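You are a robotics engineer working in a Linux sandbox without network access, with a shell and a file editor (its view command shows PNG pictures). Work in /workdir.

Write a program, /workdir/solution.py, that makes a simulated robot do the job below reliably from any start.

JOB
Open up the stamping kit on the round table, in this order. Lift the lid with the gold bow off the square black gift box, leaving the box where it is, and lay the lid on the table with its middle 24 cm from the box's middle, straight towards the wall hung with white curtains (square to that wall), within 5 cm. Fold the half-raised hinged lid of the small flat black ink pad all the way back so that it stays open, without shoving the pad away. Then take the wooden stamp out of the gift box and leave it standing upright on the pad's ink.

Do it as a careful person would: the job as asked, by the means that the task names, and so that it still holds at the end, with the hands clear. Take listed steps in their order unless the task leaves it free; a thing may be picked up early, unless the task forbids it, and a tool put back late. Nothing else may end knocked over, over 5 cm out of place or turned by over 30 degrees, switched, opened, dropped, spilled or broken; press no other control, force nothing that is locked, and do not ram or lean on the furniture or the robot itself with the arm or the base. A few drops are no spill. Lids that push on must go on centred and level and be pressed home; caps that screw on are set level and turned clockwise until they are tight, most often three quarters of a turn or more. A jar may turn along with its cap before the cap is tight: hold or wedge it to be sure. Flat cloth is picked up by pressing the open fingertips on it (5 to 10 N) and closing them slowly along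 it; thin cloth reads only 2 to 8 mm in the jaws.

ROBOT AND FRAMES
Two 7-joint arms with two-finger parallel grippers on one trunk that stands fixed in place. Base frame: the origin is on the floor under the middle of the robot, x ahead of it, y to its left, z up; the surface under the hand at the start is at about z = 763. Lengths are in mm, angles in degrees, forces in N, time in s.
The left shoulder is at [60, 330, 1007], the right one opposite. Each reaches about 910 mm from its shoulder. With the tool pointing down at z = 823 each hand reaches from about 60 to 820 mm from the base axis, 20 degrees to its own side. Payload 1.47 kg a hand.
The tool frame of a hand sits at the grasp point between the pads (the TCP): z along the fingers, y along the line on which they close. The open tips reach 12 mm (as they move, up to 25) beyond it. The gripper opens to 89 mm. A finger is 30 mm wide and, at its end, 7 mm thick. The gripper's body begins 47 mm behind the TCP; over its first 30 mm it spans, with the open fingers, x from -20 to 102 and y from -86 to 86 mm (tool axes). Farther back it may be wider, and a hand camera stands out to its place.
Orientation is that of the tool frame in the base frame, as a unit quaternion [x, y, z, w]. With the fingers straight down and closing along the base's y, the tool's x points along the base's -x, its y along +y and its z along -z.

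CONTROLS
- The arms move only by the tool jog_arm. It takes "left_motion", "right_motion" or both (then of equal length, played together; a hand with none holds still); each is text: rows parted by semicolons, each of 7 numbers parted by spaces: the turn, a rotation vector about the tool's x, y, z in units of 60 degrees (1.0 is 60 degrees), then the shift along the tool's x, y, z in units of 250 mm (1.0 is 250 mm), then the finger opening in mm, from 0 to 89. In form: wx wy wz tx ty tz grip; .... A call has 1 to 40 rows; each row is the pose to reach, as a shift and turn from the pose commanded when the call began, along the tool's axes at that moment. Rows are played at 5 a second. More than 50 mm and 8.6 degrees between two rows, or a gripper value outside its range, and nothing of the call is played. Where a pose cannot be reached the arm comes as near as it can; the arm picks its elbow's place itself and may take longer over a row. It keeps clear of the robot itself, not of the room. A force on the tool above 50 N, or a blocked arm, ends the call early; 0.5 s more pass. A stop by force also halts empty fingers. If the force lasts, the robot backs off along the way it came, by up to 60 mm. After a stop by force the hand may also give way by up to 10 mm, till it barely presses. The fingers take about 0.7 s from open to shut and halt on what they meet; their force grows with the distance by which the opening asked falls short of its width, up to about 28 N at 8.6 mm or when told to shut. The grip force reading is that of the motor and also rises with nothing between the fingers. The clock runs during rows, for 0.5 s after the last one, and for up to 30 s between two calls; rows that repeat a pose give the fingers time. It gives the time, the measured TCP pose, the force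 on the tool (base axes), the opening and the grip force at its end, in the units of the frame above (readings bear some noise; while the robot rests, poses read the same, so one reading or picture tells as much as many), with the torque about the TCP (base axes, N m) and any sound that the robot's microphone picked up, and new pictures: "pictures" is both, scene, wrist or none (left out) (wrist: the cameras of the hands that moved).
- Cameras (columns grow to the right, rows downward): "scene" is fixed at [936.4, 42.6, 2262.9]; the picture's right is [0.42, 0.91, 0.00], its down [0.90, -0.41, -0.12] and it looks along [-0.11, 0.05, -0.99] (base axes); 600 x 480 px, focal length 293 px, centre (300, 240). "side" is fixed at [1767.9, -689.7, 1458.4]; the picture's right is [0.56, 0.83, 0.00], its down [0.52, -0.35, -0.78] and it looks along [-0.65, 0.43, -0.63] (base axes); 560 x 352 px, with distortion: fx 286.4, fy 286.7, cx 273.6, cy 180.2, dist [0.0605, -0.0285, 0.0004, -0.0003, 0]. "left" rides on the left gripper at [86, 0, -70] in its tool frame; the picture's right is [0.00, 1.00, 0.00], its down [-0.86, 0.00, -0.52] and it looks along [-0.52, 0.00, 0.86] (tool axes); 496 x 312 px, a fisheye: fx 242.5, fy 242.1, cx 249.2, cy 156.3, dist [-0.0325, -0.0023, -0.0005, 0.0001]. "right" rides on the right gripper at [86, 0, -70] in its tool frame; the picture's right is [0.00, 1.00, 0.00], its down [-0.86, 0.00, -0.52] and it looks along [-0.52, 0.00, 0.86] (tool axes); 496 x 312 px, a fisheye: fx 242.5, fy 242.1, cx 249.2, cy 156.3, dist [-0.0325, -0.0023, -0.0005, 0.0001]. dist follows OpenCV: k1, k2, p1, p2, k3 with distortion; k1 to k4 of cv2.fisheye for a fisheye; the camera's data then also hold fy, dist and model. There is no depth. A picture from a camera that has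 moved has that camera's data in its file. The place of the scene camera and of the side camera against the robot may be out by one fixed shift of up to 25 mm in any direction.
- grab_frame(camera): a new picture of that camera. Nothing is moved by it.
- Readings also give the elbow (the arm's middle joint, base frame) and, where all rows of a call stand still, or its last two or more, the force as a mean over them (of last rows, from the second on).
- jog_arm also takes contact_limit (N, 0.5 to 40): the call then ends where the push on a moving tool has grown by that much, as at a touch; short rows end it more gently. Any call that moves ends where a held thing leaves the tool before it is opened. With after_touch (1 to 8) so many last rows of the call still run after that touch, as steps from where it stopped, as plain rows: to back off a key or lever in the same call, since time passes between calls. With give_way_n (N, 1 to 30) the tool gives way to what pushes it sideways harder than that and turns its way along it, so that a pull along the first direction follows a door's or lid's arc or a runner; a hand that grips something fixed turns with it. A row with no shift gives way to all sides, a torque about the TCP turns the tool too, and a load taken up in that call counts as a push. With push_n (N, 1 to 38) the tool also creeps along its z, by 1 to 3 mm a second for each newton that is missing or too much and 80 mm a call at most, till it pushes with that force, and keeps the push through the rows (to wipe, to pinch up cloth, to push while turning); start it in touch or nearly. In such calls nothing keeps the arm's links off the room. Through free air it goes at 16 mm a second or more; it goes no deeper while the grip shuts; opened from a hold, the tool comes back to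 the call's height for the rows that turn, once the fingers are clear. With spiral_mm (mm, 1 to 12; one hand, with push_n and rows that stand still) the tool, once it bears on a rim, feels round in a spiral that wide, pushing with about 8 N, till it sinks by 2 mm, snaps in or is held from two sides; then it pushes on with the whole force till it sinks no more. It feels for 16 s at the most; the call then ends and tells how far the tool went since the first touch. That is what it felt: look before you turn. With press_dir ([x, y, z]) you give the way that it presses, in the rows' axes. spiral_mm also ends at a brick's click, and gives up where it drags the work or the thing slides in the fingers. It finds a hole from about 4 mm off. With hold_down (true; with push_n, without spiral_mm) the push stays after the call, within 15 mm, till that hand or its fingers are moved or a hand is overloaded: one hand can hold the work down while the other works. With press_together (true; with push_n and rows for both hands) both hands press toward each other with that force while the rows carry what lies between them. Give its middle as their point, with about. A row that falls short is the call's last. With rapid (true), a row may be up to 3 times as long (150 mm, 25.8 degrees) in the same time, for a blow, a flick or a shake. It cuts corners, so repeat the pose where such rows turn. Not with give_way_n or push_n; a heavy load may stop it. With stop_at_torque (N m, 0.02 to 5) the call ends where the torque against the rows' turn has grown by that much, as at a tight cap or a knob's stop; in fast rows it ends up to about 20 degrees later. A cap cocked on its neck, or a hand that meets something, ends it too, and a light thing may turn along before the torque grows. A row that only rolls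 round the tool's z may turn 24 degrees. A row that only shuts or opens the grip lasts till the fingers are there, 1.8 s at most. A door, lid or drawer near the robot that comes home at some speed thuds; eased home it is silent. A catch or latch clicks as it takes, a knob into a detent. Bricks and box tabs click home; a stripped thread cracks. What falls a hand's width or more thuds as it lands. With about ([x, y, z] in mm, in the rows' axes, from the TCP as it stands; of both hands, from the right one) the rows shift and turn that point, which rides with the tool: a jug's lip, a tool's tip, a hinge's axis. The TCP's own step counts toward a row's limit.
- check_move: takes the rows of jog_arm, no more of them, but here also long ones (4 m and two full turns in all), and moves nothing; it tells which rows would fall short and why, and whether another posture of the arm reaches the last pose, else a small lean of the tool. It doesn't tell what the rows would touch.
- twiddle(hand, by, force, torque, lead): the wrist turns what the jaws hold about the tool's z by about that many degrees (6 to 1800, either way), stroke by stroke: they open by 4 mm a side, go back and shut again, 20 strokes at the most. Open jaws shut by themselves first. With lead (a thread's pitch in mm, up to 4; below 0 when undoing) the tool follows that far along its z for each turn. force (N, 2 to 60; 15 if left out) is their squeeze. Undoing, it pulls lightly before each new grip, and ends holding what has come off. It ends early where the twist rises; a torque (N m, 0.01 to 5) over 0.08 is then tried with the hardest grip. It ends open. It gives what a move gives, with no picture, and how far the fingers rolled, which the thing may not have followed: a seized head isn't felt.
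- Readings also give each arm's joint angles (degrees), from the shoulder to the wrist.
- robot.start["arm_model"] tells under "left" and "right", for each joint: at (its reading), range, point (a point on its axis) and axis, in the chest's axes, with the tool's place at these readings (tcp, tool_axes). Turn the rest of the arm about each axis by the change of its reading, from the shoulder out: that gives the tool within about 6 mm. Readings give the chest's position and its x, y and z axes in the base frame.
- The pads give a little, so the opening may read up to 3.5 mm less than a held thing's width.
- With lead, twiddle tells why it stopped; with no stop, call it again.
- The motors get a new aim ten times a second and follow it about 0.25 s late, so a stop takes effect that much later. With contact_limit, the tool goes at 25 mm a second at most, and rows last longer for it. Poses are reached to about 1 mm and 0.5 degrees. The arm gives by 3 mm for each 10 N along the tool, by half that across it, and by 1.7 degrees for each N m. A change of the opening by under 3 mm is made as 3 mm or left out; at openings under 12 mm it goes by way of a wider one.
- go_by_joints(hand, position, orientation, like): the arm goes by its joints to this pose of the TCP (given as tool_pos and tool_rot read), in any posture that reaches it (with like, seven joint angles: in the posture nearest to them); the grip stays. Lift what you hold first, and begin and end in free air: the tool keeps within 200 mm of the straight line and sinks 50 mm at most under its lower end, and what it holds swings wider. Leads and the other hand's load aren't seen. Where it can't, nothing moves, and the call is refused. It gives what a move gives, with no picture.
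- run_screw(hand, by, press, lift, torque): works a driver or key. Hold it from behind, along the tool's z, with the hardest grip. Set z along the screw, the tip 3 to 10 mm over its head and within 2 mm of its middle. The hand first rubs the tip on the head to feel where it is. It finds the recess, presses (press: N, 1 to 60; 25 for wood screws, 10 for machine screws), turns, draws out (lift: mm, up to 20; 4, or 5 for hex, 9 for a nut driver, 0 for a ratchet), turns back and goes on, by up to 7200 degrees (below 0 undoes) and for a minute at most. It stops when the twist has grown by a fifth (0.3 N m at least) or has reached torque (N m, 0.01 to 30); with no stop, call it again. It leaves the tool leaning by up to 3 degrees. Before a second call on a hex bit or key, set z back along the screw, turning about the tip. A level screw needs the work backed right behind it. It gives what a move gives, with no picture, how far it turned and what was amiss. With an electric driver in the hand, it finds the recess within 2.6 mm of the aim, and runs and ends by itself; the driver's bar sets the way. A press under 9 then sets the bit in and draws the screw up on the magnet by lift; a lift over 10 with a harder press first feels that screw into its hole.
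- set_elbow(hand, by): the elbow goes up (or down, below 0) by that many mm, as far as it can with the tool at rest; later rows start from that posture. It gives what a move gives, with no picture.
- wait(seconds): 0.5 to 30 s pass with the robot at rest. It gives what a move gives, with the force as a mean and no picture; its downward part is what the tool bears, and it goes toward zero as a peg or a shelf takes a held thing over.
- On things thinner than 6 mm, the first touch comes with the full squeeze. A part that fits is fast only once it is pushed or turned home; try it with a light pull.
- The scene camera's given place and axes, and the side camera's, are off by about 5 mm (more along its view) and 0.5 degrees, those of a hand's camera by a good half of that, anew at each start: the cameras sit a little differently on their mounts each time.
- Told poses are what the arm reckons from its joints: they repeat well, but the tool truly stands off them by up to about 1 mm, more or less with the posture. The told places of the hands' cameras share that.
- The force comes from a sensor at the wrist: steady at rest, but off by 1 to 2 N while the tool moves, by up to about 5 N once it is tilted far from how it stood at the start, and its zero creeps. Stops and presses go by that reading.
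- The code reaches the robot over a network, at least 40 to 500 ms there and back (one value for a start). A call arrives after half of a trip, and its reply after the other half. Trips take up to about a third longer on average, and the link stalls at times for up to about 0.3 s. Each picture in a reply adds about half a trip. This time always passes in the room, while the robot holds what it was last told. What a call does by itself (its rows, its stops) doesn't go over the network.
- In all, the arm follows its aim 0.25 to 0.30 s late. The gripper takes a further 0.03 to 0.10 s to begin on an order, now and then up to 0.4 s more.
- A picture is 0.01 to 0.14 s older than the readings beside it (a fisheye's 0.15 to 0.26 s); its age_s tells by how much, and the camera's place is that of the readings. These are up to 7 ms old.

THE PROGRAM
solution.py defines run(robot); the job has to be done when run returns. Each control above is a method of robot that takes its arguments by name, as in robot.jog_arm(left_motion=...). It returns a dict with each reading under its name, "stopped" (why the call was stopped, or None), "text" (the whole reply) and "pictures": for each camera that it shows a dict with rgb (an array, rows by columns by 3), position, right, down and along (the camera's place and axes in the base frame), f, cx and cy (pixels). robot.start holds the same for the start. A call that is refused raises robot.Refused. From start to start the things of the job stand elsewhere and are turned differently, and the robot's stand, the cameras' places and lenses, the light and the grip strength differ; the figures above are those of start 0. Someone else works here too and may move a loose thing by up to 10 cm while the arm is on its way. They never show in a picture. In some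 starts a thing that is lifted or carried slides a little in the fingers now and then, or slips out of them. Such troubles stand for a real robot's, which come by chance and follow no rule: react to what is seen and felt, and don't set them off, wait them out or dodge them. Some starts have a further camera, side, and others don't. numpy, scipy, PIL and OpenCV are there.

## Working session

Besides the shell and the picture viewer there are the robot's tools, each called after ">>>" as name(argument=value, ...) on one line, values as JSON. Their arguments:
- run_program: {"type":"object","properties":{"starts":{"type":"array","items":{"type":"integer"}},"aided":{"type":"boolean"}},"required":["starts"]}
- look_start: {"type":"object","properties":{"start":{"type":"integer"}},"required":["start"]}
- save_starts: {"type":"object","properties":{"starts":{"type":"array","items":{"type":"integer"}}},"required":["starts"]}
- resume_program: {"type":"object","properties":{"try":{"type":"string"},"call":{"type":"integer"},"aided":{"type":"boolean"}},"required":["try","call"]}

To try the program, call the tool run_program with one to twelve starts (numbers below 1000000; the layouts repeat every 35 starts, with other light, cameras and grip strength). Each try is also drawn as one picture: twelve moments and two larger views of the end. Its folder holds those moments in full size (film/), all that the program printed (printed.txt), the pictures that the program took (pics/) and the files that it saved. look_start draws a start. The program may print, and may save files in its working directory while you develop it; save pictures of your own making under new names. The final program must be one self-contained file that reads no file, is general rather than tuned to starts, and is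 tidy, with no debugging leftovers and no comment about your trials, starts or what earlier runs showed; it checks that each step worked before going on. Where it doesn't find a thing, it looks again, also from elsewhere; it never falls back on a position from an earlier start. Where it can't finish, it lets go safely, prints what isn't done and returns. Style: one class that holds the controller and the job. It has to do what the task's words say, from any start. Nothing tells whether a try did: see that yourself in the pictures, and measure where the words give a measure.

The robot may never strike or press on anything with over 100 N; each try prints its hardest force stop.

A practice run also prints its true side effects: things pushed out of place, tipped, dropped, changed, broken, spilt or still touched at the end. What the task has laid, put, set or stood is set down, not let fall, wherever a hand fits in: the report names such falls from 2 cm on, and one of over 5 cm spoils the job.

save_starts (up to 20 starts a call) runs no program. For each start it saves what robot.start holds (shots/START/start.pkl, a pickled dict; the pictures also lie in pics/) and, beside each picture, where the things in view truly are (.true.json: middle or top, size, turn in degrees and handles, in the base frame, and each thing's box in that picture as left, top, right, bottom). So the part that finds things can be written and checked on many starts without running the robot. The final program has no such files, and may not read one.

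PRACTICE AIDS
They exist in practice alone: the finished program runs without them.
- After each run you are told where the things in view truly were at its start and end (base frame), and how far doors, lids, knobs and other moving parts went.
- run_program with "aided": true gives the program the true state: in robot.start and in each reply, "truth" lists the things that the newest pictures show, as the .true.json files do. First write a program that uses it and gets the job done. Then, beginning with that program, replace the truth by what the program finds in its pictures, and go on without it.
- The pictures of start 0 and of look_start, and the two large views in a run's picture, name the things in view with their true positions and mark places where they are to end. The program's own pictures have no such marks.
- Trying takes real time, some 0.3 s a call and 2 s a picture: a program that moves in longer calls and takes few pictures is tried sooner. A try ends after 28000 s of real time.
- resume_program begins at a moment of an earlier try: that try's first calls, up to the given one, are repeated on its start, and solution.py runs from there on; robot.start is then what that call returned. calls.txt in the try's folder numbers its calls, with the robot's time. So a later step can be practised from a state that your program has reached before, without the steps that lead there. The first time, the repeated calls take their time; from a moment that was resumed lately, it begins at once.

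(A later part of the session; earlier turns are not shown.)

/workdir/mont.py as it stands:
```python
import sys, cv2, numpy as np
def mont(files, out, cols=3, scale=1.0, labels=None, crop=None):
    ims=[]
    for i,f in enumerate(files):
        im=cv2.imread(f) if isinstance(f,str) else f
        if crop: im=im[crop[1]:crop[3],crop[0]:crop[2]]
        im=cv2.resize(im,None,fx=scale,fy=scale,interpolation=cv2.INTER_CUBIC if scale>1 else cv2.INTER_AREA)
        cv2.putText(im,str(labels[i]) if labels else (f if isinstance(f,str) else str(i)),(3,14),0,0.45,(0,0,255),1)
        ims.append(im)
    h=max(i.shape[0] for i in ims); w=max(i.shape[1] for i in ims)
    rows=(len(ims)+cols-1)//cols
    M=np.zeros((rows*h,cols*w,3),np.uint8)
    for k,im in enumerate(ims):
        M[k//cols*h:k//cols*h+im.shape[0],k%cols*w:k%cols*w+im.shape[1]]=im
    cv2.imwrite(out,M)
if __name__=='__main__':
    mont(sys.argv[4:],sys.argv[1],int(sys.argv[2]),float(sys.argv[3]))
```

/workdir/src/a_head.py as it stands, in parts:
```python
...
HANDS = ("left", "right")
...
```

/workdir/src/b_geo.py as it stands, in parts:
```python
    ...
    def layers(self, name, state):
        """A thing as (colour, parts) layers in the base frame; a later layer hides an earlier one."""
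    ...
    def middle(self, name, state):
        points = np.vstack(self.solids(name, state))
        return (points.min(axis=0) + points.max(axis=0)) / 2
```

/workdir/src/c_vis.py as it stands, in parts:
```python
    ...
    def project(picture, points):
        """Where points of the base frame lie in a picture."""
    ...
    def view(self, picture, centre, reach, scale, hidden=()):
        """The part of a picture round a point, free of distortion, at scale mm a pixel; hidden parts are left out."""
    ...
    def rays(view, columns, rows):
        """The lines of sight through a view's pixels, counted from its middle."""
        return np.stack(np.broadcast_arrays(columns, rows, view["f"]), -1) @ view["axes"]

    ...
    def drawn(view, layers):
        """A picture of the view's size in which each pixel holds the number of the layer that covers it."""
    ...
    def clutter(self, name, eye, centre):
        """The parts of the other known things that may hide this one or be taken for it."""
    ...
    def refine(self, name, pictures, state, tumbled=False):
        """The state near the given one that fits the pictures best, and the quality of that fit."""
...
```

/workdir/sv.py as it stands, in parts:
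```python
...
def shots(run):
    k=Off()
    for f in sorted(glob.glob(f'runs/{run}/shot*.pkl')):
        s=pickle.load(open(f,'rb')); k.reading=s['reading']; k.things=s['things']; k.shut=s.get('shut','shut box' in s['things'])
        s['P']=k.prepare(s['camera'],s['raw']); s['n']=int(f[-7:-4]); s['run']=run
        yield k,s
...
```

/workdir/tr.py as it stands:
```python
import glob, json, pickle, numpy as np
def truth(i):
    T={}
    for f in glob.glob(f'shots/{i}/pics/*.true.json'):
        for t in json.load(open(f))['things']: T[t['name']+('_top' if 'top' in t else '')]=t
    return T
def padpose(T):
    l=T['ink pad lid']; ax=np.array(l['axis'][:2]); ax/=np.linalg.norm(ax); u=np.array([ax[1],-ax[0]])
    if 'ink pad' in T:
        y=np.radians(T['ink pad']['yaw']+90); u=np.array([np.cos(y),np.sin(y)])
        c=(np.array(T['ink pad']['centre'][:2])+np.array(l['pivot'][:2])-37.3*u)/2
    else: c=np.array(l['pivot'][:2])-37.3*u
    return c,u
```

```bash
cd /workdir; cat src/e_job.py src/dev.py
```

```text
    # ---------------------------------------------------------------- keeping track of things

    def rests(self, name):
        """The ways in which a thing may have come to rest, as states; the usual one comes first."""
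        def rest(z, pitch=0.0, roll=0.0, hinge=0.0):
            return np.array([0.0, 0.0, TABLE + z, 0.0, pitch, roll, hinge])

        if name == "box":
            return [rest(0)]
        if name == "pad":
            return [rest(0, hinge=hinge) for hinge in (HALF_RAISED, FOLDED_BACK)[:1 + (name in self.things)]]
        if name == "stamp":
            return [rest(BOX_FLOOR + KNOB_HEIGHT), rest(KNOB_RADIUS, roll=90), rest(KNOB_RADIUS, pitch=111),
                    rest(3 * KNOB_RADIUS, roll=55)]
        if self.shut:
            return [rest(LID_ON_BOX)]
        return [rest(LID_HEIGHT), rest(BOX_HEIGHT + LID_HEIGHT), rest(70, pitch=45), rest(70, roll=45)]

    def loose(self, name):
        return name == "stamp" or (name == "lid" and not self.shut)

    def keep(self, name, state):
        """Note a thing's state. Of two turns that look alike, it has the one nearer to its last."""
        turned = name in self.things and abs(self.wrap(state[YAW] - self.things[name][YAW])) > 90
        if name == "pad" and state[HINGE] > FOLDED_BACK - 4:
            state[HINGE] = FOLDED_BACK
            if turned:
                state[:2] = self.apply(self.pose_of(state), (2 * PAD_HINGE[0], 0, 0))[:2]
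                state[YAW] += 180
        elif name != "pad" and turned and not state[PITCH] and not state[ROLL]:
            state[YAW] += 180
        if name == "lid" and self.shut:
            self.things["box"] = state - LID_ON_BOX * np.eye(7)[Z]
        self.things[name] = state

    def spot(self, name, picture, enough=LIKELY):
        """Fit a known thing anew in a picture, where it was or within a hand's width; True if it is there."""
        known = self.things[name]
        state, quality = self.refine(name, [picture], known)
        if quality < SURE:
            rests = self.rests(name) if name == "pad" else [known]
            other, better = self.search(name, [picture], [self.middle(name, known)], rests)
            if better > quality + 0.02:
                state, quality = other, better
        if quality >= enough:
            self.keep(name, state)
        return quality >= enough

    def look(self, place, aside=0.0):
        """A picture of a place from above, by the hand that gets there more easily."""
        def distance(hand):
            return np.linalg.norm(place[:2] - self.arms[hand]["points"][0][:2])

        hand = min(HANDS, key=lambda hand: distance(hand) + 80 * (hand in self.parked))
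        outward = self.frame((*self.arms[hand]["points"][0][:2], CRUISE), self.bearing(hand, np.array(place)))
        self.travel(hand, outward @ self.tool((np.clip(distance(hand) - 30, 380, 700), aside, 0), 0.0, 25.0))
        return self.snap(hand)

    def examine(self, name, place):
        """Work out from two sides how a thing that may have tumbled lies near a place; True if it is there."""
        pictures = [self.look(place, aside) for aside in (-45.0, 45.0)]
        state, quality = self.search(name, pictures, [place], self.rests(name), tumbled=True)
        if quality < LIKELY - 0.08:
            return False
        if self.tilt(self.pose_of(state)) < 9:
            state = self.state_of(self.pose_of(state)) * (1, 1, 1, 1, 0, 0, 0)
        lowest = min(part[:, 2].min() for part in self.layers(name, state)[0][1])
        floor = TABLE + BOX_FLOOR * (name == "stamp" and self.in_box(state))
        if lowest < floor + 6:
            state[Z] += floor - lowest
        self.keep(name, state)
        return True

    def in_box(self, state):
        return np.abs(self.apply(np.linalg.inv(self.pose_of(self.things["box"])), state[:3])[:2]).max() < BOX_HALF

    def find(self, name, pictures):
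        """Search the whole of the work area in one picture after another; True if the thing is found."""
        best, doubted = (None, 0.0), []
        for picture in pictures:
            state, quality = self.search(name, [picture], WORK_AREA, self.rests(name))
            if self.loose(name) and quality >= POSSIBLE:
                place = self.middle(name, state)
                if all(np.linalg.norm(place - other) > 40 for other in doubted) and self.examine(name, place):
                    return True
                doubted.append(place)
            elif quality > best[1]:
                best = state, quality
                if quality >= SURE:
                    break
        if best[1] >= LIKELY:
            self.keep(name, best[0])
        return best[1] >= LIKELY

    def survey(self, name):
        """Look for a thing from where it may be, then from all over the table, then with the fixed cameras."""
        def pictures():
            for place in places:
                yield self.look(place)
            for hand in HANDS:
                self.park(hand)
            for camera in self.robot.start["pictures"]:
                if camera not in HANDS:
                    yield self.snap(camera)

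        places = [self.middle(name, self.things[name])] if name in self.things else self.trail * self.loose(name)
        if self.loose(name):
            self.things.pop(name, None)
            places = [*places, self.things["box"]]
        places = [*places, *LOOKOUTS]
        if not self.find(name, pictures()):
            raise RuntimeError("the %s is nowhere to be seen" % name)

    def observe(self, *names):
        """Bring what is known of the things up to date."""
        picture = None
        for name in names:
            if name not in self.things:
                self.survey(name)
            elif picture is None or not self.spot(name, picture, SURE):
                picture = self.look(self.middle(name, self.things[name]))
                if not self.spot(name, picture, SURE if self.loose(name) else LIKELY):
                    self.survey(name)

    # ---------------------------------------------------------------- taking and setting down

    def line_up(self, name, plan, opening):
        """Bring a hand close over a thing, following the thing by eye; gives the hand and the planned poses."""
        for _ in range(4):
            hand, planned = plan()
            seen = self.pose_of(self.things[name])
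            self.travel(hand, self.stand_off(planned[0]))
            for close in (False, True):
                if not self.spot(name, self.snap(hand)):
                    self.observe(name)
                    break
                now = self.pose_of(self.things[name])
                distance, angle = self.gap(seen, now)
                if distance > 10 or angle > 10:
                    break
                poses = [now @ np.linalg.inv(seen) @ pose for pose in planned]
                if close:
                    return hand, poses
                self.move(hand, [self.backed(poses[0], APPROACH)], step=20.0, opening=opening)
        raise RuntimeError("the %s does not stay where it is seen" % name)

    def come_down(self, hand, pose):
        """Go gently to a working pose, or to within a touch of it."""
        if not self.jog(hand, [self.backed(pose, 8)], step=5.0, touch=4.0) or not self.jog(hand, [pose], 2.0, touch=4.0):
            blocked = self.gap(self.commanded[hand], pose)[0] > 6
            self.jog(hand, [self.backed(self.commanded[hand], 30 if blocked else 2)], step=8.0)
            if blocked:
                raise RuntimeError("something is in the %s hand's way" % hand)

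    def holds(self, hand):
        return self.opening[hand] == 0 and self.reading[hand + "_width"] > 8

    def let_go(self, hand):
        self.set_fingers(hand, min(WIDE, self.reading[hand + "_width"] + 16))
        self.jog(hand, [self.backed(self.commanded[hand], 45)], step=10.0)

    def set_down(self, hand, pose):
        """Lower the load until it rests, at about the pose, and let go; False if it slipped out before."""
        if self.commanded[hand][2, 3] > pose[2, 3] + 35:
            self.jog(hand, [self.raised(pose, 25)], step=5.0, touch=4.0)
        free = self.reading[hand + "_force"][2]
        for _ in range(4):
            if not self.holds(hand) or self.jog(hand, [self.raised(pose, -20)], step=2.0, touch=2.5):
                break
            if self.commanded[hand][2, 3] < pose[2, 3] + 2 or self.reading[hand + "_force"][2] > free + 5:
                break
        held = self.holds(hand)
        self.let_go(hand)
        return held

    def relocate(self, name, grips, goals, opening, widths, landmark=None):
        """Take a thing by one of its grips and set it down at one of its goals, which go by a landmark."""
        def plan():
            places = goals()
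            return self.choose([(cost, [grip]) for cost, grip in grips()], opening, self.obstacles(name),
                               lambda hand, grip, bound: self.delivery(name, places, hand, grip, bound))

        hand, (grip,) = self.line_up(name, plan, opening)
        self.come_down(hand, grip)
        self.set_fingers(hand, opening - 8)
        width = self.set_fingers(hand, 0.0)
        if not widths[0] < width < widths[1]:
            self.let_go(hand)
            raise RuntimeError("the fingers missed the %s" % name)
        self.shut = False
        start = self.commanded[hand]
        load = np.linalg.inv(start) @ self.pose_of(self.things[name])
        for _ in range(3):
            way = self.delivery(name, goals(), hand, self.commanded[hand])[1]
            arrived = way and self.jog(hand, way[:1], step=7.0) and self.jog(hand, way[1:-1], step=13.0)
            self.things[name] = self.state_of(self.commanded[hand] @ load)
            if not (arrived and landmark):
                break
            before = self.pose_of(self.things[landmark])
            self.spot(landmark, self.snap(hand), SURE)
            if max(self.gap(before, self.pose_of(self.things[landmark]))) < 6:
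                break
        lowest = np.vstack(self.solids(name, self.things[name]))[:, 2].min()
        end = way[-1] if arrived else self.raised(self.commanded[hand], TABLE - lowest)
        if self.holds(hand) and self.set_down(hand, end):
            self.fallen.discard(name)
            self.things[name] = self.state_of(end @ load)
            return
        self.fallen.add(name)
        self.trail = [start[:3, 3] + share * (end - start)[:3, 3] for share in (0.6, 1.0)]
        del self.things[name]
        raise RuntimeError("the %s slipped out of the fingers" % name)

    def above(self, pose, floor, opening, width):
        """A grip drawn back just so far that the fingertips stay over a floor, and how far that is."""
        tips = self.cuboid((-14, 14), (-opening / 2 - 6, opening / 2 + 6), (self.tip(width),))
        by = max(0.0, floor - self.apply(pose, tips)[:, 2].min()) / max(-pose[2, 2], 0.1)
        return self.backed(pose, by), by

    # ---------------------------------------------------------------- the lid

    def lid_place(self):
        return self.things["box"][:2] + LID_DISTANCE * TO_CURTAINS

    def lid_grips(self):
        """Grips across the bow, leaning along it, with the fingertips just over the lid."""
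        lid = self.pose_of(self.things["lid"])
        for yaw, lean in itertools.product((BOW_YAW, BOW_YAW + 180), range(-40, 41, 5)):
            grip = lid @ self.above(self.tool((0, 0, 18), yaw, lean), 3.5, 0.0, BOW_WIDTH)[0]
            if grip[2, 0] > -0.2:
                yield 0.1 * abs(lean), grip

    def lid_goals(self):
        """Poses on the table at the lid's place, a little aside of it if the pad needs the room to open."""
        pad = self.things["pad"]
        swing = self.solids("pad", np.r_[pad[:HINGE], FOLDED_BACK])
        points, spots = self.cloud(self.shapes["lid"]), []
        for shift in itertools.product((-20, -10, 0, 10, 20), repeat=2):
            spot = np.r_[self.lid_place() + shift, TABLE + LID_HEIGHT]
            if self.clearance(points + spot, self.solids("pad", pad)) > 3:
                spots.append((0.3 * np.hypot(*shift) + max(0, 18 - self.clearance(points + spot, swing)), spot))
        spots.sort(key=lambda item: item[0])
        return [(cost + 0.5 * abs(skew), self.frame(spot, yaw + skew)) for cost, spot in spots[:3]
                for yaw in range(0, 360, 90) for skew in (0, -30, 30)]

    def lay_lid(self):
        self.observe("lid", *["pad"] * self.shut)
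        self.relocate("lid", self.lid_grips, self.lid_goals, 46.0, (BOW_WIDTH - 5, BOW_WIDTH + 7))

    def lid_laid(self):
        if self.shut or "lid" in self.fallen:
            return False
        self.observe("lid", "box")
        lid = self.things["lid"]
        return np.linalg.norm(lid[:2] - self.lid_place()) < LID_TOLERANCE and lid[Z] < TABLE + LID_HEIGHT + 6

    # ---------------------------------------------------------------- the pad

    def sweeps(self):
        """Strokes of the shut fingertips along the arc of the pad's lid, from in front of it to well behind."""
        pad = self.things["pad"]
        hinge = self.pose_of(pad) @ self.frame(PAD_HINGE)
        angles = np.radians(np.linspace(pad[HINGE] - 20, min(pad[HINGE] + 58, FOLDED_BACK + 6), 8))
        radii = np.maximum(58.0, 55.0 / np.sin(angles) * (angles < np.pi / 2))
        for yaw, lean, aside in itertools.product(range(0, 360, 30), range(0, 41, 10), (0, -25, 25)):
            turned = self.tool((0, 0, 0), yaw, lean)
            tips = self.apply(turned, self.cuboid((-13.5, 13.5), (-6, 6), (self.tip(0),)))
            leading = (tips[:, 0].max(), tips[:, 1].mean(), tips[:, 2].min())
            arc = np.stack([-radii * np.cos(angles), np.full(8, aside), radii * np.sin(angles)], 1)
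            yield 0.2 * lean + 0.04 * abs(aside), [hinge @ self.frame(point - leading) @ turned for point in arc]

    def fold_pad(self):
        hand, poses = self.line_up("pad", lambda: self.choose(list(self.sweeps()), 0.0, self.obstacles("pad")), 0.0)
        self.come_down(hand, poses[0])
        self.jog(hand, poses[1:], step=4.0, touch=6.0)
        self.jog(hand, [self.backed(self.commanded[hand], APPROACH)], step=15.0)
        self.things["pad"][HINGE] = FOLDED_BACK

    def pad_open(self):
        if "pad" not in self.things or self.things["pad"][HINGE] == FOLDED_BACK:
            self.observe("pad")
        return self.things["pad"][HINGE] == FOLDED_BACK

    # ---------------------------------------------------------------- the stamp

    def stamp_grips(self):
        """Grips on the knob, and, if the stamp has toppled, on the ends of its block."""
        stamp = self.pose_of(self.things["stamp"])
        if self.tilt(stamp) < 20:
            for yaw, lean in itertools.product(range(0, 360, 15), range(0, 36, 5)):
                yield 0.0, stamp @ self.backed(self.tool((0, 0, 0), yaw, lean), 4 + lean / 5)
            return
        floor = min(stamp[2, 3] - KNOB_RADIUS, np.vstack(self.layers("stamp", self.things["stamp"])[0][1])[:, 2].min() + 8)
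        axis = np.degrees(np.arctan2(stamp[1, 2], stamp[0, 2]))
        for yaw, skew, lean in itertools.product((0, 180), (0, -15, 15), range(-10, 61, 5)):
            turned = self.tool(stamp[:3, 3], axis + yaw + skew, lean) @ self.frame((np.clip(lean / 6, 0, 7), 0, -8))
            grip, by = self.above(turned, floor + 1.5, 42.0, 2 * KNOB_RADIUS)
            if by < 10:
                yield by + 0.4 * abs(skew), grip
        for end, face, angle in itertools.product((-1, 1), (-90, 90), range(0, 360, 10)):
            middle = self.frame((end * (STAMP_HALF[0] - 5), 0, STAMP_BLOCK / 2 - KNOB_HEIGHT), angle, 0, face)
            inward = max(0.0, -end * middle[0, 2])
            grip = stamp @ self.backed(middle, 12 + 8 * inward)
            grip, by = self.above(grip, TABLE + BOX_FLOOR + 2, 42.0, STAMP_BLOCK)
            if by < 8 and grip[2, 0] > -0.2:
                yield 15 + by, grip

    def stamp_goals(self):
        """Upright on the ink; failing that, upright or lying on a free spot, to be taken anew from there."""
        pad, box = self.things["pad"], self.things["box"]
        ink = np.r_[pad[:2], TABLE + INK_HEIGHT + KNOB_HEIGHT]
        goals = [(abs(skew), self.frame(ink, pad[YAW] + yaw + skew)) for yaw in (-90, 90) for skew in (0, -12, 12)]
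        spots, obstacles = [], self.obstacles("stamp")
        for share, ahead in itertools.product(np.linspace(0, 1, 7), range(0, 201, 40)):
            spot = np.r_[box[:2] + share * (pad[:2] - box[:2]) + ahead * TO_CURTAINS, TABLE + 10]
            room = self.clearance(spot[None], obstacles)
            if room > 55:
                spots.append((0.3 * max(0, 140 - room) + 0.05 * ahead, spot[:2]))
        upright = self.tilt(self.pose_of(self.things["stamp"])) < 20
        for cost, spot in sorted(spots, key=lambda item: item[0])[:3]:
            for yaw in range(0, 360, 45):
                goals.append((cost + 70, self.frame((*spot, TABLE + KNOB_HEIGHT), yaw)))
                for lying in [] if upright else self.rests("stamp")[1:3]:
                    for flip in (0, 180):
                        pose = self.frame((*spot, 0), yaw) @ self.pose_of(lying) @ self.frame(yaw=flip)
                        goals.append((cost + 200, pose))
        return goals

    def stand_stamp(self):
        if self.shut or not self.pad_open():
            raise RuntimeError("the kit is not open")
        if "stamp" not in self.things and "stamp" not in self.fallen:
            self.things["stamp"] = self.things["box"] + (BOX_FLOOR + KNOB_HEIGHT) * np.eye(7)[Z]
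        self.observe("stamp", "box")
        self.relocate("stamp", self.stamp_grips, self.stamp_goals, 42.0, (STAMP_BLOCK - 5, 2 * KNOB_RADIUS + 5), "pad")

    def stamp_stands(self):
        if "stamp" not in self.things or "stamp" in self.fallen:
            return False
        self.observe("stamp", "pad")
        stamp, (long, short) = self.pose_of(self.things["stamp"]), STAMP_HALF
        foot = self.apply(np.linalg.inv(self.pose_of(self.things["pad"])) @ stamp,
                          self.cuboid((-long, long), (-short, short), (-KNOB_HEIGHT,)))
        return self.tilt(stamp) < 12 and np.all(np.abs(foot[:, :2]) < INK_HALF)

    # ---------------------------------------------------------------- the job

    def accomplish(self, do, done):
        """Work at a step until it is seen to be done; gives what stands in its way otherwise."""
        trouble = "it did not come out right"
        for attempt in range(ATTEMPTS + 1):
            try:
                if done():
                    return None
                if attempt < ATTEMPTS:
                    do()
            except (RuntimeError, self.robot.Refused) as error:
                trouble = str(error)
        return trouble

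    def run(self):
        cameras = sorted(self.robot.start["pictures"], key=lambda camera: camera not in HANDS)
        pictures = [self.prepare(camera, self.robot.start["pictures"][camera]) for camera in cameras]
        for name in ("lid", "pad"):
            self.find(name, pictures)
        steps = {"laying the lid": (self.lay_lid, self.lid_laid),
                 "folding the pad open": (self.fold_pad, self.pad_open),
                 "standing the stamp on the ink": (self.stand_stamp, self.stamp_stands)}
        troubles = {}
        for _ in range(2):  # the second round sees that everything still holds
            for title, step in steps.items():
                troubles[title] = troubles.get(title) or self.accomplish(*step)
        for hand in HANDS:
            self.park(hand)
        for title, trouble in troubles.items():
            if trouble:
                print("Not done: %s (%s)." % (title, trouble))


def run(robot):
    StampingKit(robot).run()


import json as _json, pickle as _pickle, time as _time
np.set_printoptions(precision=1, suppress=True, linewidth=200)
class Dev(StampingKit):
    n = 0
    truth = {}
    q = 0
    def say(self, loud, *a):
        a = ("[%.0fs]" % self.reading["t"], *a)
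        if loud: print(*a)
        print(*a, file=open("log.txt", "a"))
    def note(self, reply):
        super().note(reply)
        for t in reply.get("truth") or []:
            key = t["name"] + ("_top" if "top" in t else "")
            old = self.truth.get(key)
            if old and "centre" in t and key in ("ink pad", "gift box") and np.linalg.norm(np.subtract(old["centre"], t["centre"])) > 5:
                self.say(1, "MOVED", key, old["centre"], old.get("yaw"), "->", t["centre"], t.get("yaw"), t.get("tilt"))
            self.truth[key] = t
        act = [h for h in HANDS if h not in self.parked]
        if reply.get("stopped") and "as much as was asked" in reply["stopped"]:
            self.say(0, "touch", [(reply[h + "_tool_pos"][2], reply[h + "_width"], reply[h + "_force"]) for h in act])
        elif reply.get("stopped"):
            self.say(1, "stopped:", reply["stopped"][:70], [(reply[h + "_tool_pos"], reply[h + "_width"]) for h in act])
        for line in reply.get("text", "").split("\n"):
            if "sound" in line or "reach" in line or "heard" in line:
                self.say(1, line[:160])
        return reply
    def prepare(self, camera, raw):
        picture = super().prepare(camera, raw)
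        self.n += 1
        picture["n"] = self.n
        keep = {k: v for k, v in self.reading.items() if k.endswith(("_tool_pos", "_tool_rot", "_width")) or k == "t"}
        now = {t["name"] + ("_top" if "top" in t else ""): t for t in self.reading.get("truth") or []}
        _pickle.dump({"camera": camera, "raw": raw, "reading": keep, "truth": now, "shut": self.shut, "things": {k: v.copy() for k, v in self.things.items()}}, open("shot%03d.pkl" % self.n, "wb"))
        return picture
    def tell(self, name):
        t = self.truth.get({"lid": "box lid", "box": "gift box", "pad": "ink pad", "stamp": "rubber stamp"}[name], {})
        return "truth", t.get("centre"), t.get("yaw"), t.get("tilt"), self.truth.get("ink pad lid", {}).get("now") if name == "pad" else ""
    def spot(self, name, picture, enough=LIKELY):
        found = super().spot(name, picture, enough)
        c = self.middle(name, self.things[name])
        v = self.view(picture, c, 150., 1., self.clutter(name, picture["position"], c))
        self.say(not found and enough == LIKELY, "#%d spot" % picture["n"], name, enough, found, self.things[name], "q%.2f" % self.quality(v, self.layers(name, self.things[name])), *self.tell(name))
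        return found
    def examine(self, name, place):
        found = super().examine(name, place)
        self.say(1, "#%d EXAMINE" % self.n, name, found, self.things.get(name), *self.tell(name))
        return found
    def choose(self, *a):
        t0 = _time.process_time(); hand, poses = super().choose(*a)
        self.say(0, "stance", hand, poses[0][:3, 3], "z", np.round(poses[0][:3, 2] * 10), "x", np.round(poses[0][:3, 0] * 10), "%.1fs" % (_time.process_time() - t0))
        return hand, poses
    def survey(self, name):
        self.say(1, "SURVEY", name)
        return super().survey(name)
    def set_down(self, hand, pose):
        self.say(0, "set down to", pose[:3, 3], "z", np.round(pose[:3, 2] * 10), "force", self.reading[hand + "_force"])
        return super().set_down(hand, pose)
    def set_fingers(self, hand, opening):
        w = super().set_fingers(hand, opening)
        if opening == 0: self.say(0, "grip", hand, w)
        return w
    def accomplish(self, do, done):
        count = []
        def wrap(f):
            def g():
                if f is do:
                    count.append(1); self.say(len(count) > 1, "DO", do.__name__, len(count))
                try: return f()
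                except (RuntimeError, self.robot.Refused) as e:
                    self.say(1, "TROUBLE", e); raise
            return g
        return super().accomplish(wrap(do), wrap(done))
def run(robot):
    d = Dev(robot); d.note(robot.start); d.run()
    d.say(0, "end", d.things, "cpu %.0f" % _time.process_time())
```

```bash
cd /workdir; ls runs | tail -30; for d in runs/011_*; do echo == $d; cut -c1-230 $d/log.txt; done; cat sv.py t2.py
```

```text
007_start5
007_start6
007_start7
007_start8
007_start9
008_start0
009_start1
009_start10
009_start11
009_start12
009_start2
009_start4
009_start5
009_start6
009_start7
009_start9
010_start13
010_start14
010_start15
010_start16
010_start17
010_start18
010_start19
010_start20
010_start21
010_start22
010_start23
010_start24
011_start25
011_start8
== runs/011_start25
[0s] DO lay_lid 1
[8s] #5 spot lid 0.74 True [521.3 119.3 862.   -0.1   0.    0.    0. ] q0.93 truth [520.0, 120.0, 860.0] -90.0 0 
[8s] #5 spot pad 0.86 True [451.9 -89.9 763.  125.9   0.    0.   71.1] q0.93 truth [451.0, -90.0, 771.0] 36.0 0 70.0
[8s] stance left [520.6 124.3 893.9] z [ 0. -3. -9.] x [ 1. -9.  3.] 0.1s
[11s] #6 spot lid 0.74 True [519.5 119.4 862.    0.1   0.    0.    0. ] q0.93 truth [520.0, 120.0, 860.0] -90.0 0 
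[12s] #7 spot lid 0.74 True [519.3 118.8 862.   -0.    0.    0.    0. ] q0.93 truth [520.0, 120.0, 860.0] -90.0 0 
[20s] grip left 18.0
[29s] set down to [754.3 118.1 822.9] z [ 3.  1. -9.] force [0.2, 0.3, -0.3]
[34s] touch [(823.4, 18.0, [-0.2, 0.2, 0.4])]
[42s] #8 spot lid 0.86 True [759.6 117.5 791.   91.   -0.   -0.    0. ] q0.92 truth [759.0, 118.0, 789.0] 1.0 0 
[42s] #8 spot box 0.86 False [519.3 118.8 763.   -0.    0.    0.    0. ] q0.30 truth [519.0, 120.0, 811.0] -90.0 0 
[45s] #9 spot box 0.74 True [520.  119.8 763.    1.1   0.    0.    0. ] q0.94 truth [519.0, 120.0, 811.0] -90.0 0 
[45s] DO fold_pad 1
[45s] stance left [ 464.1 -106.6  854.4] z [ -0.  -0. -10.] x [ 6. -8.  0.] 0.1s
[48s] #10 spot pad 0.74 True [450.6 -90.1 763.  125.9   0.    0.   69.1] q0.96 truth [451.0, -90.0, 771.0] 36.0 0 70.0
[50s] #11 spot pad 0.74 True [450.3 -90.7 763.  125.8   0.    0.   69.4] q0.96 truth [451.0, -90.0, 771.0] 36.0 0 70.0
[68s] #12 spot pad 0.74 True [451.4 -88.9 763.  126.    0.    0.  178. ] q0.97 truth [451.0, -90.0, 771.0] 36.0 0 178.0
[68s] DO stand_stamp 1
[70s] #13 spot pad 0.74 True [451.3 -89.2 763.  125.5   0.    0.  178. ] q0.96 truth [451.0, -90.0, 771.0] 36.0 0 178.0
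[77s] #14 spot stamp 0.86 True [520.7 119.3 829.  -44.6   0.    0.    0. ] q0.86 truth [519.0, 120.0, 805.0] -45.0 0 
[77s] #14 spot box 0.86 True [520.8 119.  763.    0.1   0.    0.    0. ] q0.93 truth [519.0, 120.0, 811.0] -90.0 0 
[77s] stance left [520.7 119.3 833. ] z [ -0.  -0. -10.] x [ 7. -7.  0.] 0.3s
[79s] #15 spot stamp 0.74 True [518.8 120.3 829.  -43.9   0.    0.    0. ] q0.88 truth [519.0, 120.0, 805.0] -45.0 0 
[81s] #16 spot stamp 0.74 True [519.  120.4 829.  -44.5   0.    0.    0. ] q0.91 truth [519.0, 120.0, 805.0] -45.0 0 
[89s] grip left 27.2
[99s] #17 spot pad 0.86 True [450.5 -89.7 763.  125.7   0.    0.  178. ] q0.94 truth [451.0, -90.0, 771.0] 36.0 0 178.0
[99s] set down to [451.3 -89.2 842. ] z [  0.  -0. -10.] force [-0.2, 0.2, -0.7]
[102s] touch [(844.4, 27.2, [0.1, 0.0, 0.4])]
[104s] touch [(844.4, 27.2, [-0.1, 0.1, 0.3])]
[105s] touch [(844.4, 27.2, [-0.1, -0.1, 0.3])]
[106s] touch [(844.4, 27.2, [-0.2, -0.1, 0.2])]
[116s] #18 spot stamp 0.86 False [451.3 -89.2 838.   35.5  -0.    0.    0. ] q0.84 truth [451.0, -90.0, 815.0] 35.0 0 
[116s] SURVEY stamp
[122s] #21 EXAMINE stamp True [452.6 -89.3 841.6  35.   -0.    0.    0. ] truth [451.0, -90.0, 815.0] 35.0 0 
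[122s] #18 spot pad 0.86 True [451.5 -89.1 763.  125.7   0.    0.  178. ] q0.95 truth [451.0, -90.0, 771.0] 36.0 0 178.0
[131s] #22 spot lid 0.86 True [759.2 117.6 791.   90.9  -0.   -0.    0. ] q0.92 truth [759.0, 118.0, 789.0] 1.0 0 
[131s] #22 spot box 0.86 False [520.8 119.  763.    0.1   0.    0.    0. ] q0.31 truth [519.0, 120.0, 811.0] -90.0 0 
[134s] #23 spot box 0.74 True [520.2 120.  763.    2.2   0.    0.    0. ] q0.92 truth [519.0, 120.0, 811.0] -90.0 0 
[136s] #24 spot pad 0.74 True [451.  -90.3 763.  126.    0.    0.  178. ] q0.96 truth [451.0, -90.0, 771.0] 36.0 0 178.0
[140s] #25 spot stamp 0.86 False [452.6 -89.3 841.6  35.   -0.    0.    0. ] q0.84 truth [451.0, -90.0, 815.0] 35.0 0 
[140s] SURVEY stamp
[146s] #28 EXAMINE stamp True [452.7 -89.4 841.3  35.3  -0.    0.    0. ] truth [451.0, -90.0, 815.0] 35.0 0 
[146s] #25 spot pad 0.86 True [452.2 -88.5 763.  125.8   0.    0.  178. ] q0.96 truth [451.0, -90.0, 771.0] 36.0 0 178.0
[150s] end {'box': array([520.2, 120. , 763. ,   2.2,   0. ,   0. ,   0. ]), 'lid': array([759.2, 117.6, 791. ,  90.9,  -0. ,  -0. ,   0. ]), 'pad': array([452.2, -88.5, 763. , 125.8,   0. ,   0. , 178. ]), 'stamp': array([452.7, 
== runs/011_start8
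[0s] DO lay_lid 1
[9s] #5 spot lid 0.74 True [520.7 119.5 862.  180.3   0.    0.    0. ] q0.92 truth [520.0, 120.0, 860.0] -90.0 0 
[9s] #5 spot pad 0.86 True [657.2 -24.2 763.  111.    0.    0.   65.3] q0.92 truth [658.0, -29.0, 771.0] 20.0 0 70.0
[9s] stance left [519.9 124.5 893.9] z [ 1. -3. -9.] x [ 1. -9.  3.] 0.1s
[12s] #6 spot lid 0.74 True [520.  119.1 862.  179.9   0.    0.    0. ] q0.92 truth [520.0, 120.0, 860.0] -90.0 0 
[15s] #7 spot lid 0.74 True [519.8 119.4 862.  180.5   0.    0.    0. ] q0.91 truth [520.0, 120.0, 860.0] -90.0 0 
[24s] grip left 18.0
[32s] set down to [764.8 128.6 822.9] z [ 3.  1. -9.] force [0.0, 0.6, -0.4]
[40s] touch [(823.1, 18.0, [0.4, 0.3, 0.9])]
[50s] #8 spot lid 0.86 True [769.  127.9 791.  -88.8  -0.    0.    0. ] q0.91 truth [768.0, 128.0, 789.0] 1.0 0 
[50s] #8 spot box 0.86 False [519.8 119.4 763.  180.5   0.    0.    0. ] q0.29 truth [519.0, 120.0, 811.0] -89.0 0 
[54s] #9 spot box 0.74 True [518.9 118.9 763.  180.6   0.    0.    0. ] q0.91 truth [519.0, 120.0, 811.0] -89.0 0 
[54s] DO fold_pad 1
[54s] stance right [663.4 -50.7 856.3] z [  2.  -0. -10.] x [10. -2.  2.] 0.1s
[59s] #10 spot pad 0.74 True [659.4 -28.3 763.  109.8   0.    0.   69.7] q0.95 truth [658.0, -29.0, 771.0] 20.0 0 70.0
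[61s] #11 spot pad 0.74 True [658.6 -27.7 763.  109.8   0.    0.   69.8] q0.96 truth [658.0, -29.0, 771.0] 20.0 0 70.0
[81s] #12 spot pad 0.74 True [660.2 -29.9 763.  111.3   0.    0.  158.9] q0.84 truth [659.0, -31.0, 771.0] 22.0 0 153.6
[81s] DO fold_pad 2
[81s] stance left [654.2  44.3 839.5] z [  2.  -0. -10.] x [10. -1.  2.] 0.1s
[86s] #13 spot pad 0.74 True [658.8 -30.4 763.  111.6   0.    0.  159.1] q0.90 truth [659.0, -31.0, 771.0] 22.0 0 153.6
[89s] #14 spot pad 0.74 True [659.3 -31.2 763.  111.6   0.    0.  159. ] q0.91 truth [659.0, -31.0, 771.0] 22.0 0 153.6
[107s] #15 spot pad 0.74 True [660.8 -32.9 763.  113.3   0.    0.  178. ] q0.97 truth [660.0, -33.0, 771.0] 23.0 0 178.0
[107s] DO stand_stamp 1
[109s] #16 spot pad 0.74 True [660.9 -33.1 763.  113.1   0.    0.  178. ] q0.97 truth [660.0, -33.0, 771.0] 23.0 0 178.0
[112s] #17 spot stamp 0.86 False [518.9 118.9 829.  180.6   0.    0.    0. ] q0.49 truth [519.0, 120.0, 805.0] -44.0 0 
[112s] SURVEY stamp
[120s] #20 EXAMINE stamp True [519.5 119.6 826.  -44.4  -0.    0.    0. ] truth [519.0, 120.0, 805.0] -44.0 0 
[120s] #17 spot box 0.86 True [520.6 119.4 763.  180.7   0.    0.    0. ] q0.93 truth [519.0, 121.0, 811.0] -89.0 0 
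[120s] stance right [518.5 119.6 831.9] z [  2.   0. -10.] x [10.  0.  2.] 0.5s
[126s] #21 spot stamp 0.74 True [519.4 120.8 826.  -42.2  -0.    0.    0. ] q0.87 truth [519.0, 120.0, 805.0] -44.0 0 
[129s] #22 spot stamp 0.74 True [518.1 121.2 826.  -42.8  -0.    0.    0. ] q0.90 truth [519.0, 120.0, 805.0] -44.0 0 
[138s] grip right 27.2
[148s] #23 spot pad 0.86 True [660.5 -31.1 763.  112.8   0.    0.  178. ] q0.96 truth [660.0, -33.0, 771.0] 23.0 0 178.0
[148s] set down to [660.5 -34.1 843.9] z [  1.   2. -10.] force [0.5, -0.1, -0.5]
[154s] touch [(841.9, 27.2, [0.5, -0.1, 0.3])]
[163s] #24 spot stamp 0.86 False [660.9 -33.1 838.   23.1   0.    0.    0. ] q0.79 truth [662.0, -33.0, 815.0] 22.0 0 
[163s] SURVEY stamp
[172s] #27 EXAMINE stamp True [ 663.3  -32.3  840.1 -158.     0.    -0.     0. ] truth [662.0, -33.0, 815.0] 22.0 0 
[172s] #24 spot pad 0.86 True [662.6 -31.  763.  112.8   0.    0.  178. ] q0.96 truth [660.0, -33.0, 771.0] 23.0 0 178.0
[179s] #28 spot lid 0.86 True [769.1 127.7 791.  -88.6  -0.    0.    0. ] q0.91 truth [768.0, 128.0, 789.0] 1.0 0 
[179s] #28 spot box 0.86 False [520.6 119.4 763.  180.7   0.    0.    0. ] q0.30 truth [519.0, 120.0, 811.0] -89.0 0 
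[183s] #29 spot box 0.74 True [521.2 119.  763.  181.3   0.    0.    0. ] q0.91 truth [519.0, 120.0, 811.0] -89.0 0 
[186s] #30 spot pad 0.74 True [660.7 -33.  763.  113.3   0.    0.  178. ] q0.96 truth [660.0, -33.0, 771.0] 23.0 0 178.0
[188s] #31 spot stamp 0.86 False [ 663.3  -32.3  840.1 -158.     0.    -0.     0. ] q0.81 truth [662.0, -33.0, 815.0] 22.0 0 
[188s] SURVEY stamp
[196s] #34 EXAMINE stamp True [ 662.6  -34.6  840.9 -157.6    0.    -0.     0. ] truth [662.0, -33.0, 815.0] 22.0 0 
[196s] #31 spot pad 0.86 True [660.7 -33.3 763.  113.1   0.    0.  178. ] q0.95 truth [660.0, -33.0, 771.0] 23.0 0 178.0
[200s] end {'box': array([521.2, 119. , 763. , 181.3,   0. ,   0. ,   0. ]), 'lid': array([769.1, 127.7, 791. , -88.6,  -0. ,   0. ,   0. ]), 'pad': array([660.7, -33.3, 763. , 113.1,   0. ,   0. , 178. ]), 'stamp': array([ 662.6,
import sys, pickle, glob, numpy as np, cv2, importlib
from mont import mont
import core
from core import *
np.set_printoptions(precision=1,suppress=True,linewidth=200)
class Off(StampingKit):
    def __init__(self):
        self.reading={}; self.shapes=self.build_shapes(); self.things={}; self.always_dark={}; self.camera_shift={h:np.zeros(3) for h in HANDS}; self.hand_clouds={}; self.shut=True
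def shots(run):
    k=Off()
    for f in sorted(glob.glob(f'runs/{run}/shot*.pkl')):
        s=pickle.load(open(f,'rb')); k.reading=s['reading']; k.things=s['things']; k.shut=s.get('shut','shut box' in s['things'])
        s['P']=k.prepare(s['camera'],s['raw']); s['n']=int(f[-7:-4]); s['run']=run
        yield k,s
def show(k,P,things,S=1.0):
    im=P['rgb'][...,::-1].copy(); m=P['maps']
    mm=np.uint8(255*np.stack([m['dark'],m['gold'],m['wood']],-1)); mm[P['seen']==0]//=3; mm[P['seen']==0]+=50
    out=[]
    for a in (im,mm):
        a=cv2.resize(a,None,fx=S,fy=S,interpolation=cv2.INTER_CUBIC)
        for name,st in things.items():
            if st is None: continue
            for col,parts in k.layers(name,st):
                for part in parts:
                    pts=np.vstack([np.linspace(p,q,6) for p in part for q in part]) if len(part)<=8 else part
                    uv=k.project(P,pts)*S+(S-1)/2
                    cv2.polylines(a,[cv2.convexHull(np.int32(uv*16))],True,(255,255,255) if len(out) else (0,255,0),1,cv2.LINE_AA,4)
        out.append(a)
    return out
if __name__=='__main__':
    run=sys.argv[1]; ns=[int(a) for a in sys.argv[2:]]
    ims=[];lab=[]
    for k,s in shots(run):
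        if (not ns and s['camera'] in HANDS and s['n']>3) or s['n'] in ns:
            ims.append(s['raw']['rgb'][...,::-1].copy()); lab.append('%d %s t%.0f'%(s['n'],s['camera'],s['reading']['t']))
    mont(ims,'v/a.png',3 if len(ims)>4 else 2,1.0 if len(ims)>4 else 1.5,lab)
from sv import *
from tr import *
class R: pass
def kit(i):
    r=R(); r.start=pickle.load(open(f'shots/{i}/start.pkl','rb')); k=StampingKit(r); T=truth(i); c,u=padpose(T); b=T['box lid']['centre'][:2]
    k.things={'box':np.array([*b,763,0,0,0,0.]),'lid':np.array([b[0]+240,b[1],791,90,0,0,0.]),'pad':np.array([*c,763,np.degrees(np.arctan2(u[1],u[0])),0,0,178.]),'stamp':np.array([*b,829,-45,0,0,0.])}
    return k
if __name__=='__main__':
  self=kit(5)
  def plan(yaw, lean, flip):
    stamp, pad = self.things["stamp"], self.things["pad"]
    grip = self.backed(self.tool(stamp[:3], stamp[YAW] + yaw, lean), 5 + lean / 5)
    turn = self.wrap(pad[YAW] + 90 - stamp[YAW] + flip)
    goal = np.r_[pad[:2], TABLE + INK_HEIGHT + KNOB_HEIGHT]
    return self.transfer(grip, stamp, goal, turn, TABLE + BOX_HEIGHT + KNOB_HEIGHT + 14)
  ob=self.obstacles('stamp','pad')
  for lean in (0,10,20):
   for yaw in (45,90,135):
    for flip in (0,180):
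      P=plan(yaw,lean,flip); cl=self.hand_cloud(46.)
      print(lean,yaw,flip,np.array([self.wrist('right',p) for p in [self.stand_off(P[0]),P[0],P[1],P[-2],P[-1]]]).T.round().tolist(),[round(self.clearance(self.apply(p,cl),ob)) for p in [self.backed(P[0],40),*P]])
```

```bash
cd /workdir; cat > t7.py <<'E'
from sv import *
def crop(k,s,name,state,reach=70,scale=0.4):
    P=s['P']; c=k.middle(name,state)
    v=k.view(P,c,reach,scale,k.clutter(name,P['position'],c))
    span=np.arange(-v['half'],v['half']+1)
    px=np.float32(k.project(P,v['eye']+k.rays(v,*np.meshgrid(span,span))))
    im=cv2.remap(P['rgb'][...,::-1].copy(),px,None,cv2.INTER_CUBIC)
    m=v['maps']; mm=np.uint8(255*np.stack([m['dark'],m['gold'],m['wood']],-1)); mm[v['seen']<.5]=60
    cv=k.drawn(v,k.layers(name,state))
    for a in (im,mm):
        for n in range(1,cv.max()+1):
            cs,_=cv2.findContours(np.uint8(cv==n),cv2.RETR_LIST,cv2.CHAIN_APPROX_NONE); cv2.drawContours(a,cs,-1,(255,255,255),1)
    return [im,mm]
if __name__=='__main__':
  ims=[];lab=[]
  for run,ns in (('011_start25',(14,16,18)),('011_start8',(17,22,24))):
    for k,s in shots(run):
        if s['n'] in ns:
            st=s['things']['stamp'].copy()
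            if s['n']in(14,17): st[3]=-45
            st,q=k.refine('stamp',[s['P']],st); print(run,s['n'],st,q)
            ims+=crop(k,s,'stamp',st); lab+=['%d %.2f'%(s['n'],q),'']
  mont(ims,'v/a.png',4,1.0,lab)
E
python3 t7.py
```

```text
011_start25 14 [520.7 119.2 829.  -44.    0.    0.    0. ] 0.8762939
011_start25 16 [519.  120.4 829.  -44.5   0.    0.    0. ] 0.9195397
011_start25 18 [452.7 -88.5 838.   34.8  -0.    0.    0. ] 0.8425437
011_start8 17 [519.7 119.6 829.  -43.7   0.    0.    0. ] 0.8586117
011_start8 22 [518.1 121.2 826.  -42.8  -0.    0.    0. ] 0.9101007
011_start8 24 [664.  -31.5 838.   22.3   0.    0.    0. ] 0.8507489
```

View /workdir/v/a.png

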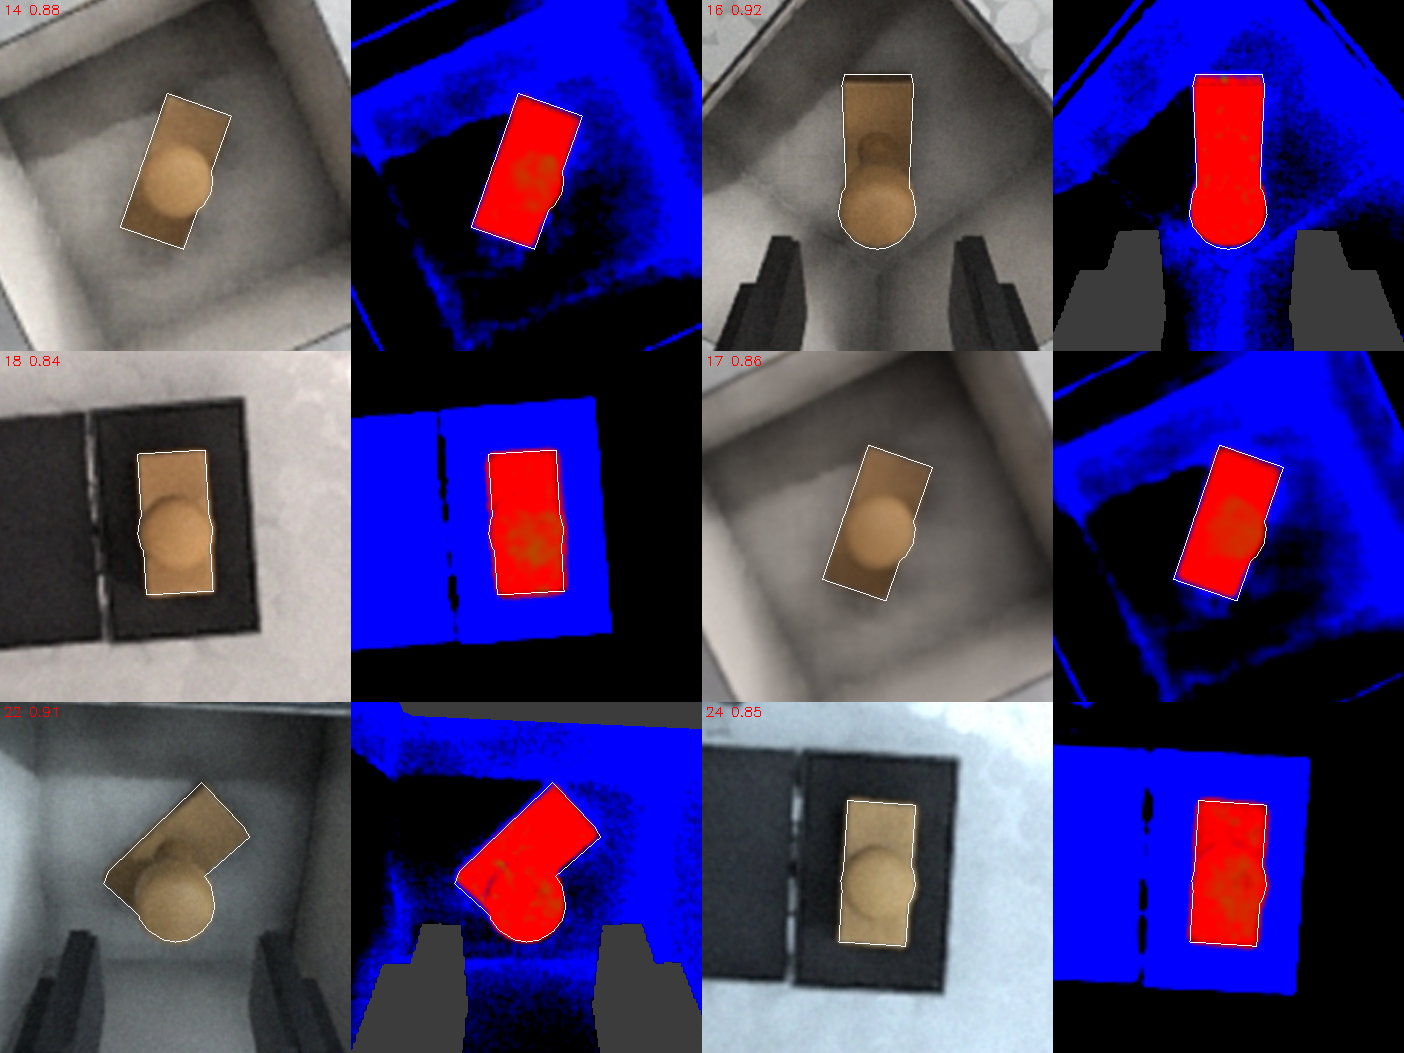

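```bash
cd /workdir; cat > t8.py <<'E'
from sv import *
import os
def ratio(rgb):
    blur=lambda v,b: cv2.GaussianBlur(v,(0,0),b)
    image=blur(rgb.astype(np.float32),0.6); floor=image.min(axis=2); low,high=np.percentile(floor,(70,92))
    r,g,b=np.moveaxis(image/np.median(image[(floor>=low)&(floor<=high)],axis=0),-1,0)
    w=(r-b)/(r+.12)
    return w,blur(g-b,1.2)/np.maximum(blur(r-b,1.2),0.02)
for run in sorted(os.listdir('runs')):
    if run[:3] not in('009','010','011'): continue
    W=[];G=[]
    for k,s in shots(run):
        if s['camera'] not in HANDS or s['n']<4: continue
        w,q=ratio(s['raw']['rgb']); T=s['truth']
        for name,L,rad in(('rubber stamp',W,36),('box lid',G,55)):
            if name in T and 'centre' in T[name]:
                c=np.array(T[name]['centre'],float)
                sph=c+rad*np.array([[np.cos(a),np.sin(a),z] for a in np.arange(0,6.3,.5) for z in(-.5,.7)])
                m=np.zeros(w.shape,np.uint8); cv2.fillConvexPoly(m,cv2.convexHull(np.int32(k.project(s['P'],sph))),1)
                if name=='rubber stamp' and s['shut']: continue
                sel=(m>0)&(w>.36)&(s['P']['seen']>0)
                if sel.sum()>100: L.append(np.percentile(q[sel],(10,50,90)))
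    f=lambda L: np.round(np.array([np.min(L,0),np.max(L,0)]).T*100).astype(int).tolist() if L else None
    print(run,'wood',f(W),'gold',f(G))
E
python3 t8.py
```

```text
Traceback (most recent call last):
  File "/workdir/t8.py", line 20, in <module>
    if name=='rubber stamp' and s['shut']: continue
                                ~^^^^^^^^
KeyError: 'shut'
```

```bash
cd /workdir; sed -i "s/and s\['shut'\]/and k.shut/" t8.py; python3 t8.py
```

```text
009_start1 wood [[48, 50], [50, 52], [51, 54]] gold [[67, 69], [70, 71], [72, 72]]
009_start10 wood [[49, 50], [50, 53], [52, 54]] gold [[67, 69], [70, 71], [72, 73]]
009_start11 wood [[49, 52], [50, 68], [51, 70]] gold [[68, 70], [71, 71], [72, 73]]
009_start12 wood [[48, 51], [49, 64], [51, 68]] gold [[66, 70], [70, 72], [72, 73]]
009_start2 wood [[49, 51], [50, 52], [51, 68]] gold [[67, 69], [69, 71], [71, 73]]
009_start4 wood [[48, 51], [50, 53], [51, 68]] gold [[68, 69], [70, 71], [72, 72]]
009_start5 wood [[48, 51], [49, 57], [51, 68]] gold [[66, 70], [70, 71], [72, 73]]
009_start6 wood [[47, 50], [49, 62], [51, 69]] gold [[68, 70], [70, 71], [72, 73]]
009_start7 wood [[48, 50], [50, 52], [51, 54]] gold [[68, 70], [70, 71], [71, 72]]
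009_start9 wood [[48, 52], [50, 68], [51, 69]] gold [[69, 70], [71, 71], [72, 73]]
010_start13 wood [[50, 51], [51, 52], [52, 54]] gold [[66, 70], [68, 72], [70, 72]]
010_start14 wood [[48, 51], [50, 63], [51, 69]] gold [[68, 70], [70, 71], [71, 72]]
010_start15 wood [[48, 51], [49, 52], [51, 54]] gold [[67, 71], [70, 72], [72, 73]]
010_start16 wood [[50, 51], [51, 68], [52, 69]] gold [[69, 70], [71, 72], [72, 73]]
010_start17 wood [[49, 51], [51, 68], [52, 69]] gold [[67, 70], [70, 72], [72, 73]]
010_start18 wood [[48, 51], [50, 52], [51, 67]] gold [[67, 70], [70, 71], [72, 73]]
010_start19 wood None gold [[67, 70], [70, 71], [72, 72]]
010_start20 wood [[50, 51], [50, 65], [52, 69]] gold [[68, 70], [70, 72], [72, 73]]
010_start21 wood [[50, 51], [51, 65], [52, 69]] gold [[67, 70], [70, 72], [72, 73]]
010_start22 wood [[48, 51], [49, 67], [51, 69]] gold [[68, 69], [70, 71], [71, 72]]
010_start23 wood [[47, 51], [50, 68], [52, 69]] gold [[68, 70], [70, 72], [72, 73]]
010_start24 wood [[50, 51], [51, 60], [52, 69]] gold [[68, 70], [69, 72], [71, 73]]
011_start25 wood [[48, 51], [50, 53], [52, 54]] gold [[68, 70], [70, 72], [72, 73]]
011_start8 wood [[48, 51], [50, 53], [52, 54]] gold [[69, 70], [70, 71], [72, 73]]
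```

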